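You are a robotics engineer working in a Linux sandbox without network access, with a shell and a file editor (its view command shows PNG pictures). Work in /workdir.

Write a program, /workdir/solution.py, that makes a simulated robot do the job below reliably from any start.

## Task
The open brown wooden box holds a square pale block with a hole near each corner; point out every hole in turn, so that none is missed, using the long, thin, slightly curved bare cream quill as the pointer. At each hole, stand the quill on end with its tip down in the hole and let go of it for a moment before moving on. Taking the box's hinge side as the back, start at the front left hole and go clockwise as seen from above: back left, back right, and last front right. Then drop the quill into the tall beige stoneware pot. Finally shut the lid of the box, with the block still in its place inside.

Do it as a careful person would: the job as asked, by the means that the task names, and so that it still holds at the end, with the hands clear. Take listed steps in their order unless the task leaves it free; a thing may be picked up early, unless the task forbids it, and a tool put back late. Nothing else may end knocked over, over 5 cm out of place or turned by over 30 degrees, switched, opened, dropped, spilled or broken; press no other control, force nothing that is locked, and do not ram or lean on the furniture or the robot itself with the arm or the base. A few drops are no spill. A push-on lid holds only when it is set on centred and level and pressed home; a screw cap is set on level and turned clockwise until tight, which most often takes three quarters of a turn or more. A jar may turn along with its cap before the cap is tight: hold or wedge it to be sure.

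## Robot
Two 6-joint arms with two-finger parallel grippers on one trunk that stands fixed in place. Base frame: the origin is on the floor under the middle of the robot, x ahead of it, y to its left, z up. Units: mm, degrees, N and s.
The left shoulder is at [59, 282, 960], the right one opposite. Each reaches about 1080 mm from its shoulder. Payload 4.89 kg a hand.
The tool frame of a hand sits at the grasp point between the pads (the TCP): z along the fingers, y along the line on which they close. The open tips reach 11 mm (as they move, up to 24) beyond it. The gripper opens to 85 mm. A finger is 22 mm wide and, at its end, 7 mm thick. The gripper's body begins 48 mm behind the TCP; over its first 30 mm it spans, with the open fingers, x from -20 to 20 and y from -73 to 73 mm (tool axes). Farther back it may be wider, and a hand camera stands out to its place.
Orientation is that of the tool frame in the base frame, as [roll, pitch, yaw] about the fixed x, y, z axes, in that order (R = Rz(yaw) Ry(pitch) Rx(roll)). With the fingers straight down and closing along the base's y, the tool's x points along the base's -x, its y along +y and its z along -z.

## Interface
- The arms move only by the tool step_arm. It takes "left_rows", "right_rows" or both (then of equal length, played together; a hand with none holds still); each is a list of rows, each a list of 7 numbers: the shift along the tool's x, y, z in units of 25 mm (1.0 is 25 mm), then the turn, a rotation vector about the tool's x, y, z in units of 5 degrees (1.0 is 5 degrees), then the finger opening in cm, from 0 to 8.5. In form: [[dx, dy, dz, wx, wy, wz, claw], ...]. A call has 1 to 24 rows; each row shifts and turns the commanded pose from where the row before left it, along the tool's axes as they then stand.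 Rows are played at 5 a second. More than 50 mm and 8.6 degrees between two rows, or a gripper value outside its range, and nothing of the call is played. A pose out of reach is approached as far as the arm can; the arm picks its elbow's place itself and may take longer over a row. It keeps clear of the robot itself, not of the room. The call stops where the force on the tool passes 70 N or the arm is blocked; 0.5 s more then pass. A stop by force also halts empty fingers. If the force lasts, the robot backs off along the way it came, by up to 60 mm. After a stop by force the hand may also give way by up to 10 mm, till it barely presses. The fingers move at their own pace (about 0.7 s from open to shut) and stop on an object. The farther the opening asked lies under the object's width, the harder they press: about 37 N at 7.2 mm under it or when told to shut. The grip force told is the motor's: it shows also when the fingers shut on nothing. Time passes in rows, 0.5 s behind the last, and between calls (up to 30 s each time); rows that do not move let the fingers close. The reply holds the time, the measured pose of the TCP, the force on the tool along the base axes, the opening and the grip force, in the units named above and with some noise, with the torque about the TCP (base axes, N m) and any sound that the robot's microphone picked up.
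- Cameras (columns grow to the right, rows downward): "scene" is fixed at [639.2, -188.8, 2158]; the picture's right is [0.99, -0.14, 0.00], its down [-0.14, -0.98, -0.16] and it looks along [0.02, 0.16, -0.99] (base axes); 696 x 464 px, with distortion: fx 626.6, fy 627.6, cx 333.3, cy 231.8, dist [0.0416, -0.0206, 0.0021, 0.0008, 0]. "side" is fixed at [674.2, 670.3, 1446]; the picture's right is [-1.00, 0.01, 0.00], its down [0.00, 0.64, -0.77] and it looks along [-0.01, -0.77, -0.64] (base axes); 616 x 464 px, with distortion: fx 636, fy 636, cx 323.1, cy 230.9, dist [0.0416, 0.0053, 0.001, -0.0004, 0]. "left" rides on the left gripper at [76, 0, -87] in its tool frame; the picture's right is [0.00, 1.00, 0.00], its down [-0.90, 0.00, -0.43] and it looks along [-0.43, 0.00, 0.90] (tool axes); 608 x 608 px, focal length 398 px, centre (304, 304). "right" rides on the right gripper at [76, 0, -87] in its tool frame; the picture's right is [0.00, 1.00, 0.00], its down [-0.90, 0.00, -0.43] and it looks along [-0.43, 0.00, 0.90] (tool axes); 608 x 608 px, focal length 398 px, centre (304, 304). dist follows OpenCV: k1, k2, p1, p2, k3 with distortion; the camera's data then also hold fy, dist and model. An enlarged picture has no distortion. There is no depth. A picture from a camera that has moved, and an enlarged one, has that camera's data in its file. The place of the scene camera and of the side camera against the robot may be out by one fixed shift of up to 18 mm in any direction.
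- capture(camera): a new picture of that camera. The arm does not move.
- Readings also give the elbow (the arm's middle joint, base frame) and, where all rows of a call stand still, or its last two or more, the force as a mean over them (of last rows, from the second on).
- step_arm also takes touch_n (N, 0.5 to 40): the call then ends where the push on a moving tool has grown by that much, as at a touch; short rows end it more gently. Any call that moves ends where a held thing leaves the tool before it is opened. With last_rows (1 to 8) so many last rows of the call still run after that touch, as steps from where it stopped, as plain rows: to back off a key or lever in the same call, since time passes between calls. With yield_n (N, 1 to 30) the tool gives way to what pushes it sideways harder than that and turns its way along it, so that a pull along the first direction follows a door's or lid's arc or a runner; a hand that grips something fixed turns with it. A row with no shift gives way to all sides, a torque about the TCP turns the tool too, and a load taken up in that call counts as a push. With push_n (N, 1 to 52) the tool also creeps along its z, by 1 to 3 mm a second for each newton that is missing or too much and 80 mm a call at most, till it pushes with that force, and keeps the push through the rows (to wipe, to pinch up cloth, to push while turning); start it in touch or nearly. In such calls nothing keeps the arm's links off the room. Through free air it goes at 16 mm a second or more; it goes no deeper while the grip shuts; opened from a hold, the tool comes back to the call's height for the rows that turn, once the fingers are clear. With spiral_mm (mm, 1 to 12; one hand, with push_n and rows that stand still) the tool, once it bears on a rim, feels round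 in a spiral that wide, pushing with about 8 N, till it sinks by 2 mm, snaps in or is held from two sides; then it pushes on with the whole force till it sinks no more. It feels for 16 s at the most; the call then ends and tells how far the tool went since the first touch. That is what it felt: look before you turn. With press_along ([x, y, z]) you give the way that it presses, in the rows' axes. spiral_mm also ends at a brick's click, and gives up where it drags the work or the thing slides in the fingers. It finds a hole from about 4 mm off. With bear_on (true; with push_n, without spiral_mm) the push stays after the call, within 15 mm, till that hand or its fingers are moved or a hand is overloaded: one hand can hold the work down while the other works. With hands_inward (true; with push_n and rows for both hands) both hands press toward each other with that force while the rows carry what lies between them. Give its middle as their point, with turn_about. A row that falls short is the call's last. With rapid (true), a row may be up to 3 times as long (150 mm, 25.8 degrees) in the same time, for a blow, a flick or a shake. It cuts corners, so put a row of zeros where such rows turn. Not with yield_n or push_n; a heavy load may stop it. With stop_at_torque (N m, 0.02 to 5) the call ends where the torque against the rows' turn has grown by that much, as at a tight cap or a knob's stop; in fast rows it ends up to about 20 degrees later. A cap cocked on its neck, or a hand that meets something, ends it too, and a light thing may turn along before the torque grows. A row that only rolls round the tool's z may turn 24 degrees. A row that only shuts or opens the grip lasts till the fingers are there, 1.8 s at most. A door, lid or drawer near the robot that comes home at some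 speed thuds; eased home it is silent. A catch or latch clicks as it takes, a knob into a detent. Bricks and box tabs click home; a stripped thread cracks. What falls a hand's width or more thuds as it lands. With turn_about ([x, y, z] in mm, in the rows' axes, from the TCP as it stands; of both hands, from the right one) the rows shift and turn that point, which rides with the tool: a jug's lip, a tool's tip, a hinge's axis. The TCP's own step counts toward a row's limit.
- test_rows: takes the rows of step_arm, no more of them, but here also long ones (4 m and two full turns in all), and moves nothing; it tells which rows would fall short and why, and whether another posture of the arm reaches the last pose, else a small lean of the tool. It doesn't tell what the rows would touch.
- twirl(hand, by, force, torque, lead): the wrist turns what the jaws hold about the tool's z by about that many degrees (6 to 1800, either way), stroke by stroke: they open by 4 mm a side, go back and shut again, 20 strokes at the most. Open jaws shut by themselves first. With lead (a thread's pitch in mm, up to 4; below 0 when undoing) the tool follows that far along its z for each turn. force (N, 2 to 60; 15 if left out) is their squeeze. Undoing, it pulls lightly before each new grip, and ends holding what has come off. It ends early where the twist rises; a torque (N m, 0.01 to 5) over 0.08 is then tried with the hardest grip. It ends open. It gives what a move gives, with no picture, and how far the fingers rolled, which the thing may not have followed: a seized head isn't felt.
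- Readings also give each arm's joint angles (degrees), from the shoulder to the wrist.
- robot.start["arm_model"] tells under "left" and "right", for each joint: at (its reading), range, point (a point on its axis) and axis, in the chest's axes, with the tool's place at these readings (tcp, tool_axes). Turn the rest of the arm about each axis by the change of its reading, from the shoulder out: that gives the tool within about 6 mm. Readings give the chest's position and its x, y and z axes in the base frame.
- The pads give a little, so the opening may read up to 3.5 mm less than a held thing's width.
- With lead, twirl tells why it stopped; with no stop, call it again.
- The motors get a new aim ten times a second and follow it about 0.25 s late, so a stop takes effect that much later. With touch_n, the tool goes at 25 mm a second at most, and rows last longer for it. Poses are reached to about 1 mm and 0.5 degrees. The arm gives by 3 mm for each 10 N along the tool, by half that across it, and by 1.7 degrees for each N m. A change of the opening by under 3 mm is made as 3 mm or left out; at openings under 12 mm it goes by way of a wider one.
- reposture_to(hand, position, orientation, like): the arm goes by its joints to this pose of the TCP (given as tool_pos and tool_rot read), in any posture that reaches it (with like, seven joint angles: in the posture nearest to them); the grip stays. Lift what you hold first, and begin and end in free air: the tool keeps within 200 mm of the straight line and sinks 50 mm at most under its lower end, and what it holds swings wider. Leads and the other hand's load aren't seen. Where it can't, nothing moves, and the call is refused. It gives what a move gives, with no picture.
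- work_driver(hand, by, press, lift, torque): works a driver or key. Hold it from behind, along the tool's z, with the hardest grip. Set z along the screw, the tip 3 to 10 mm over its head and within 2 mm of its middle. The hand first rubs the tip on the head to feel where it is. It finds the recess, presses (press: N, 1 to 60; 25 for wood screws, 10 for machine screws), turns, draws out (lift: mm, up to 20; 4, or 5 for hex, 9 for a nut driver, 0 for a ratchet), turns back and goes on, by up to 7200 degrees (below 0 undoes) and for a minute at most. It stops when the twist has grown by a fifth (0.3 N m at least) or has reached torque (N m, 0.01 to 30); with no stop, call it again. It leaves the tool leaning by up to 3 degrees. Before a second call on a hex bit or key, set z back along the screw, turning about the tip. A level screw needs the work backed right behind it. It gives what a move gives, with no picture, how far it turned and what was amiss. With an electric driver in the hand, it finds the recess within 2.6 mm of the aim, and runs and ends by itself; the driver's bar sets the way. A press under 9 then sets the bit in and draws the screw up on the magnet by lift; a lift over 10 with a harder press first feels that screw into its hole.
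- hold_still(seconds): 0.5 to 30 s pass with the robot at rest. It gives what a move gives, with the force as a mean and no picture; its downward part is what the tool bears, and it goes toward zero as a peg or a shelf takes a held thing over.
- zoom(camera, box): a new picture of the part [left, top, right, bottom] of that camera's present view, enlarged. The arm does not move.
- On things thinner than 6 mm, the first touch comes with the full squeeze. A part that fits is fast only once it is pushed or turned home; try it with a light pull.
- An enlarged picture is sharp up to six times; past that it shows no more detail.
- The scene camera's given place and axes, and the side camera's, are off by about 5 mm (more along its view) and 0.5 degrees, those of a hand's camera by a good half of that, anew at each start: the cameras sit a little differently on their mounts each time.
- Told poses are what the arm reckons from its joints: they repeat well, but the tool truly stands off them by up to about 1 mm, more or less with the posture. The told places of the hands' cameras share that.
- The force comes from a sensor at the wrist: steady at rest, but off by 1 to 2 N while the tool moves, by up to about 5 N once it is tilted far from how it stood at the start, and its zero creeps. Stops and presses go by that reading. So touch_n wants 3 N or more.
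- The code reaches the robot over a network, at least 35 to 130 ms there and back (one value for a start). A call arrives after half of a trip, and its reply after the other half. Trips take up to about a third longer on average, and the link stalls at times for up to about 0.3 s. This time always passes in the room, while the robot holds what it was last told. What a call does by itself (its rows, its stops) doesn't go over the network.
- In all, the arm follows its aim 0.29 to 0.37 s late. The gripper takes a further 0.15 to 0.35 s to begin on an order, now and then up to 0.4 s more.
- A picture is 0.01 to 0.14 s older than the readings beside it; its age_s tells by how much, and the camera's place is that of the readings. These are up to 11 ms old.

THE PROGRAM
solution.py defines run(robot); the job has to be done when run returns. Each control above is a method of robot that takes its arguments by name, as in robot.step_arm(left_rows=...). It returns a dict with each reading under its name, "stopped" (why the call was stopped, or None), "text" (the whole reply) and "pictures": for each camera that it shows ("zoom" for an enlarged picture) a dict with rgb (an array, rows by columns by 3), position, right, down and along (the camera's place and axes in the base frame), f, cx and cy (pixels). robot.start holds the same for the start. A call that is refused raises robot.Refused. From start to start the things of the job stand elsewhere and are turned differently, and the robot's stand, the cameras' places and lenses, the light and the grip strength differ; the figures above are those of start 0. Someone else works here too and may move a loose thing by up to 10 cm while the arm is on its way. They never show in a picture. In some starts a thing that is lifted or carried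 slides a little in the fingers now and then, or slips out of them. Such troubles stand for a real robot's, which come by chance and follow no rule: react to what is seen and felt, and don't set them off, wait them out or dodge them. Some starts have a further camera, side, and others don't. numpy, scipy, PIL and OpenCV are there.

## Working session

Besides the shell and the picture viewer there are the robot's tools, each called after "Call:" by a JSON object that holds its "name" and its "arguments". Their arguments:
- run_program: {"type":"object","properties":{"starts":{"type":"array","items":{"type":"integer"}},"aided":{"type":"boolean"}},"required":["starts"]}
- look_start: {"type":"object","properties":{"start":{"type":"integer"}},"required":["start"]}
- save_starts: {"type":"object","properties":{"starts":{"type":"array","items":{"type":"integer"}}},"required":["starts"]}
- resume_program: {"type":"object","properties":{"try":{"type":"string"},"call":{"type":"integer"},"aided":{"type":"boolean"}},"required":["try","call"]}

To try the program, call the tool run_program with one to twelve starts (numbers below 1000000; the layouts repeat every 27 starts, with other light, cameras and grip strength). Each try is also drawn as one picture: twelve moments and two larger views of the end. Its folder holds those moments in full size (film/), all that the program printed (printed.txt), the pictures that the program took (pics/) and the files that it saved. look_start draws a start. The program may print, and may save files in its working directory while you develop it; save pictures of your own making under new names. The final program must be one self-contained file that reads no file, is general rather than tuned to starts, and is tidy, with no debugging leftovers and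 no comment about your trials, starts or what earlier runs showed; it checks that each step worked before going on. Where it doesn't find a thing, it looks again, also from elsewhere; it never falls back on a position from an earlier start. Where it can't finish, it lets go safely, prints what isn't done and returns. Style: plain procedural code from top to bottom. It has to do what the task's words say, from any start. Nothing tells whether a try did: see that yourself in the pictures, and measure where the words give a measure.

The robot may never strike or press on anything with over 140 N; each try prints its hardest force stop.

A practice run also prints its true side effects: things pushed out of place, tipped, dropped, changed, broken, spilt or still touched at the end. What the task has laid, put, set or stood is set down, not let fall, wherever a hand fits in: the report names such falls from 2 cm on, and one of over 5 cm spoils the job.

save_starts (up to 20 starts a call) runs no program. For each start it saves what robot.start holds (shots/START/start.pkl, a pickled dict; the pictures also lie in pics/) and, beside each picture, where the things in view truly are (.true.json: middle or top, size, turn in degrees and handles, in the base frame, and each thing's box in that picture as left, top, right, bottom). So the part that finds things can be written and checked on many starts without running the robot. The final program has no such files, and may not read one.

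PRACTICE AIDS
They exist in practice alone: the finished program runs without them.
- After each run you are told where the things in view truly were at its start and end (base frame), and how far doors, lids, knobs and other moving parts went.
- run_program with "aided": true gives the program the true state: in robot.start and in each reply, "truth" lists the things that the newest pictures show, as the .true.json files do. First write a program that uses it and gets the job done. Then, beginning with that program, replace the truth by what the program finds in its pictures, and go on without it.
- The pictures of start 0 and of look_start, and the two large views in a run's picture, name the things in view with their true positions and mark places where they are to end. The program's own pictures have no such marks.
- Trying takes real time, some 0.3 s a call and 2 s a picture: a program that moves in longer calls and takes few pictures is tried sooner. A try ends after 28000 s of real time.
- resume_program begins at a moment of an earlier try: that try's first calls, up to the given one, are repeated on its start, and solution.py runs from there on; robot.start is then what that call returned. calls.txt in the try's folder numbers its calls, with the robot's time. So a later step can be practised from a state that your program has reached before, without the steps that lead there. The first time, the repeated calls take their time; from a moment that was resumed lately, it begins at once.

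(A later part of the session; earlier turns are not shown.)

View /tmp/m.png

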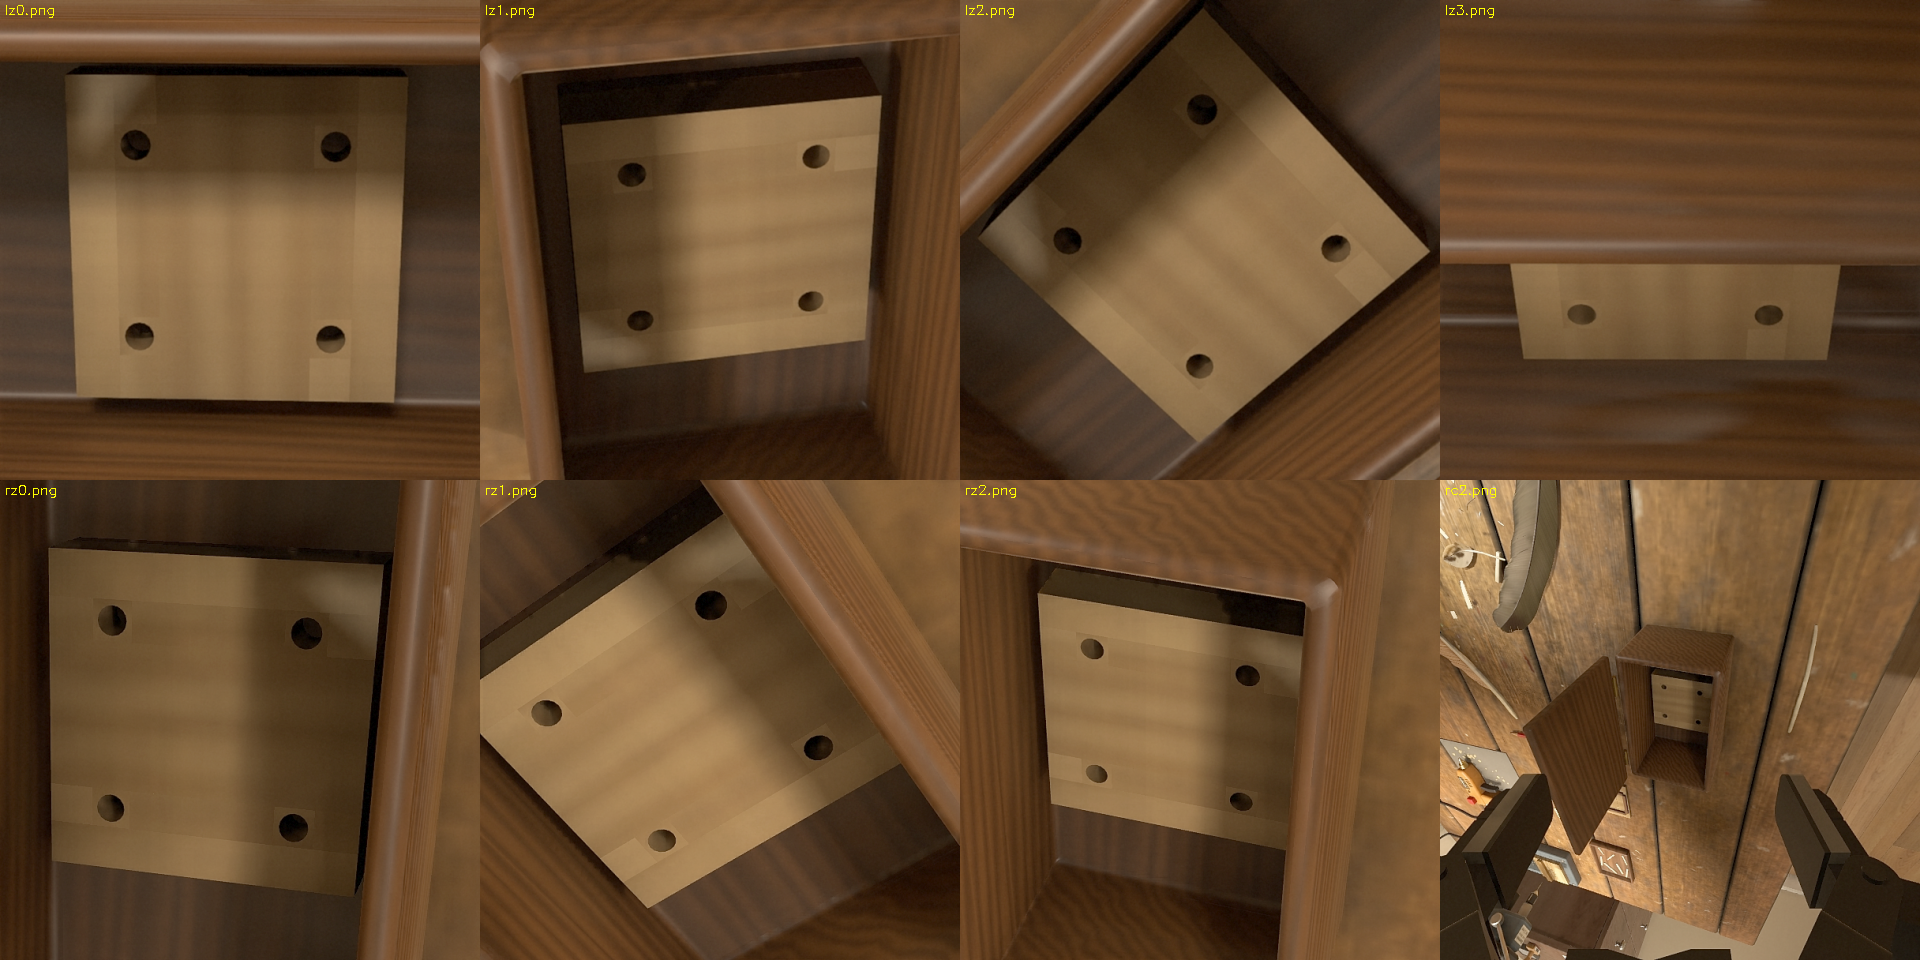

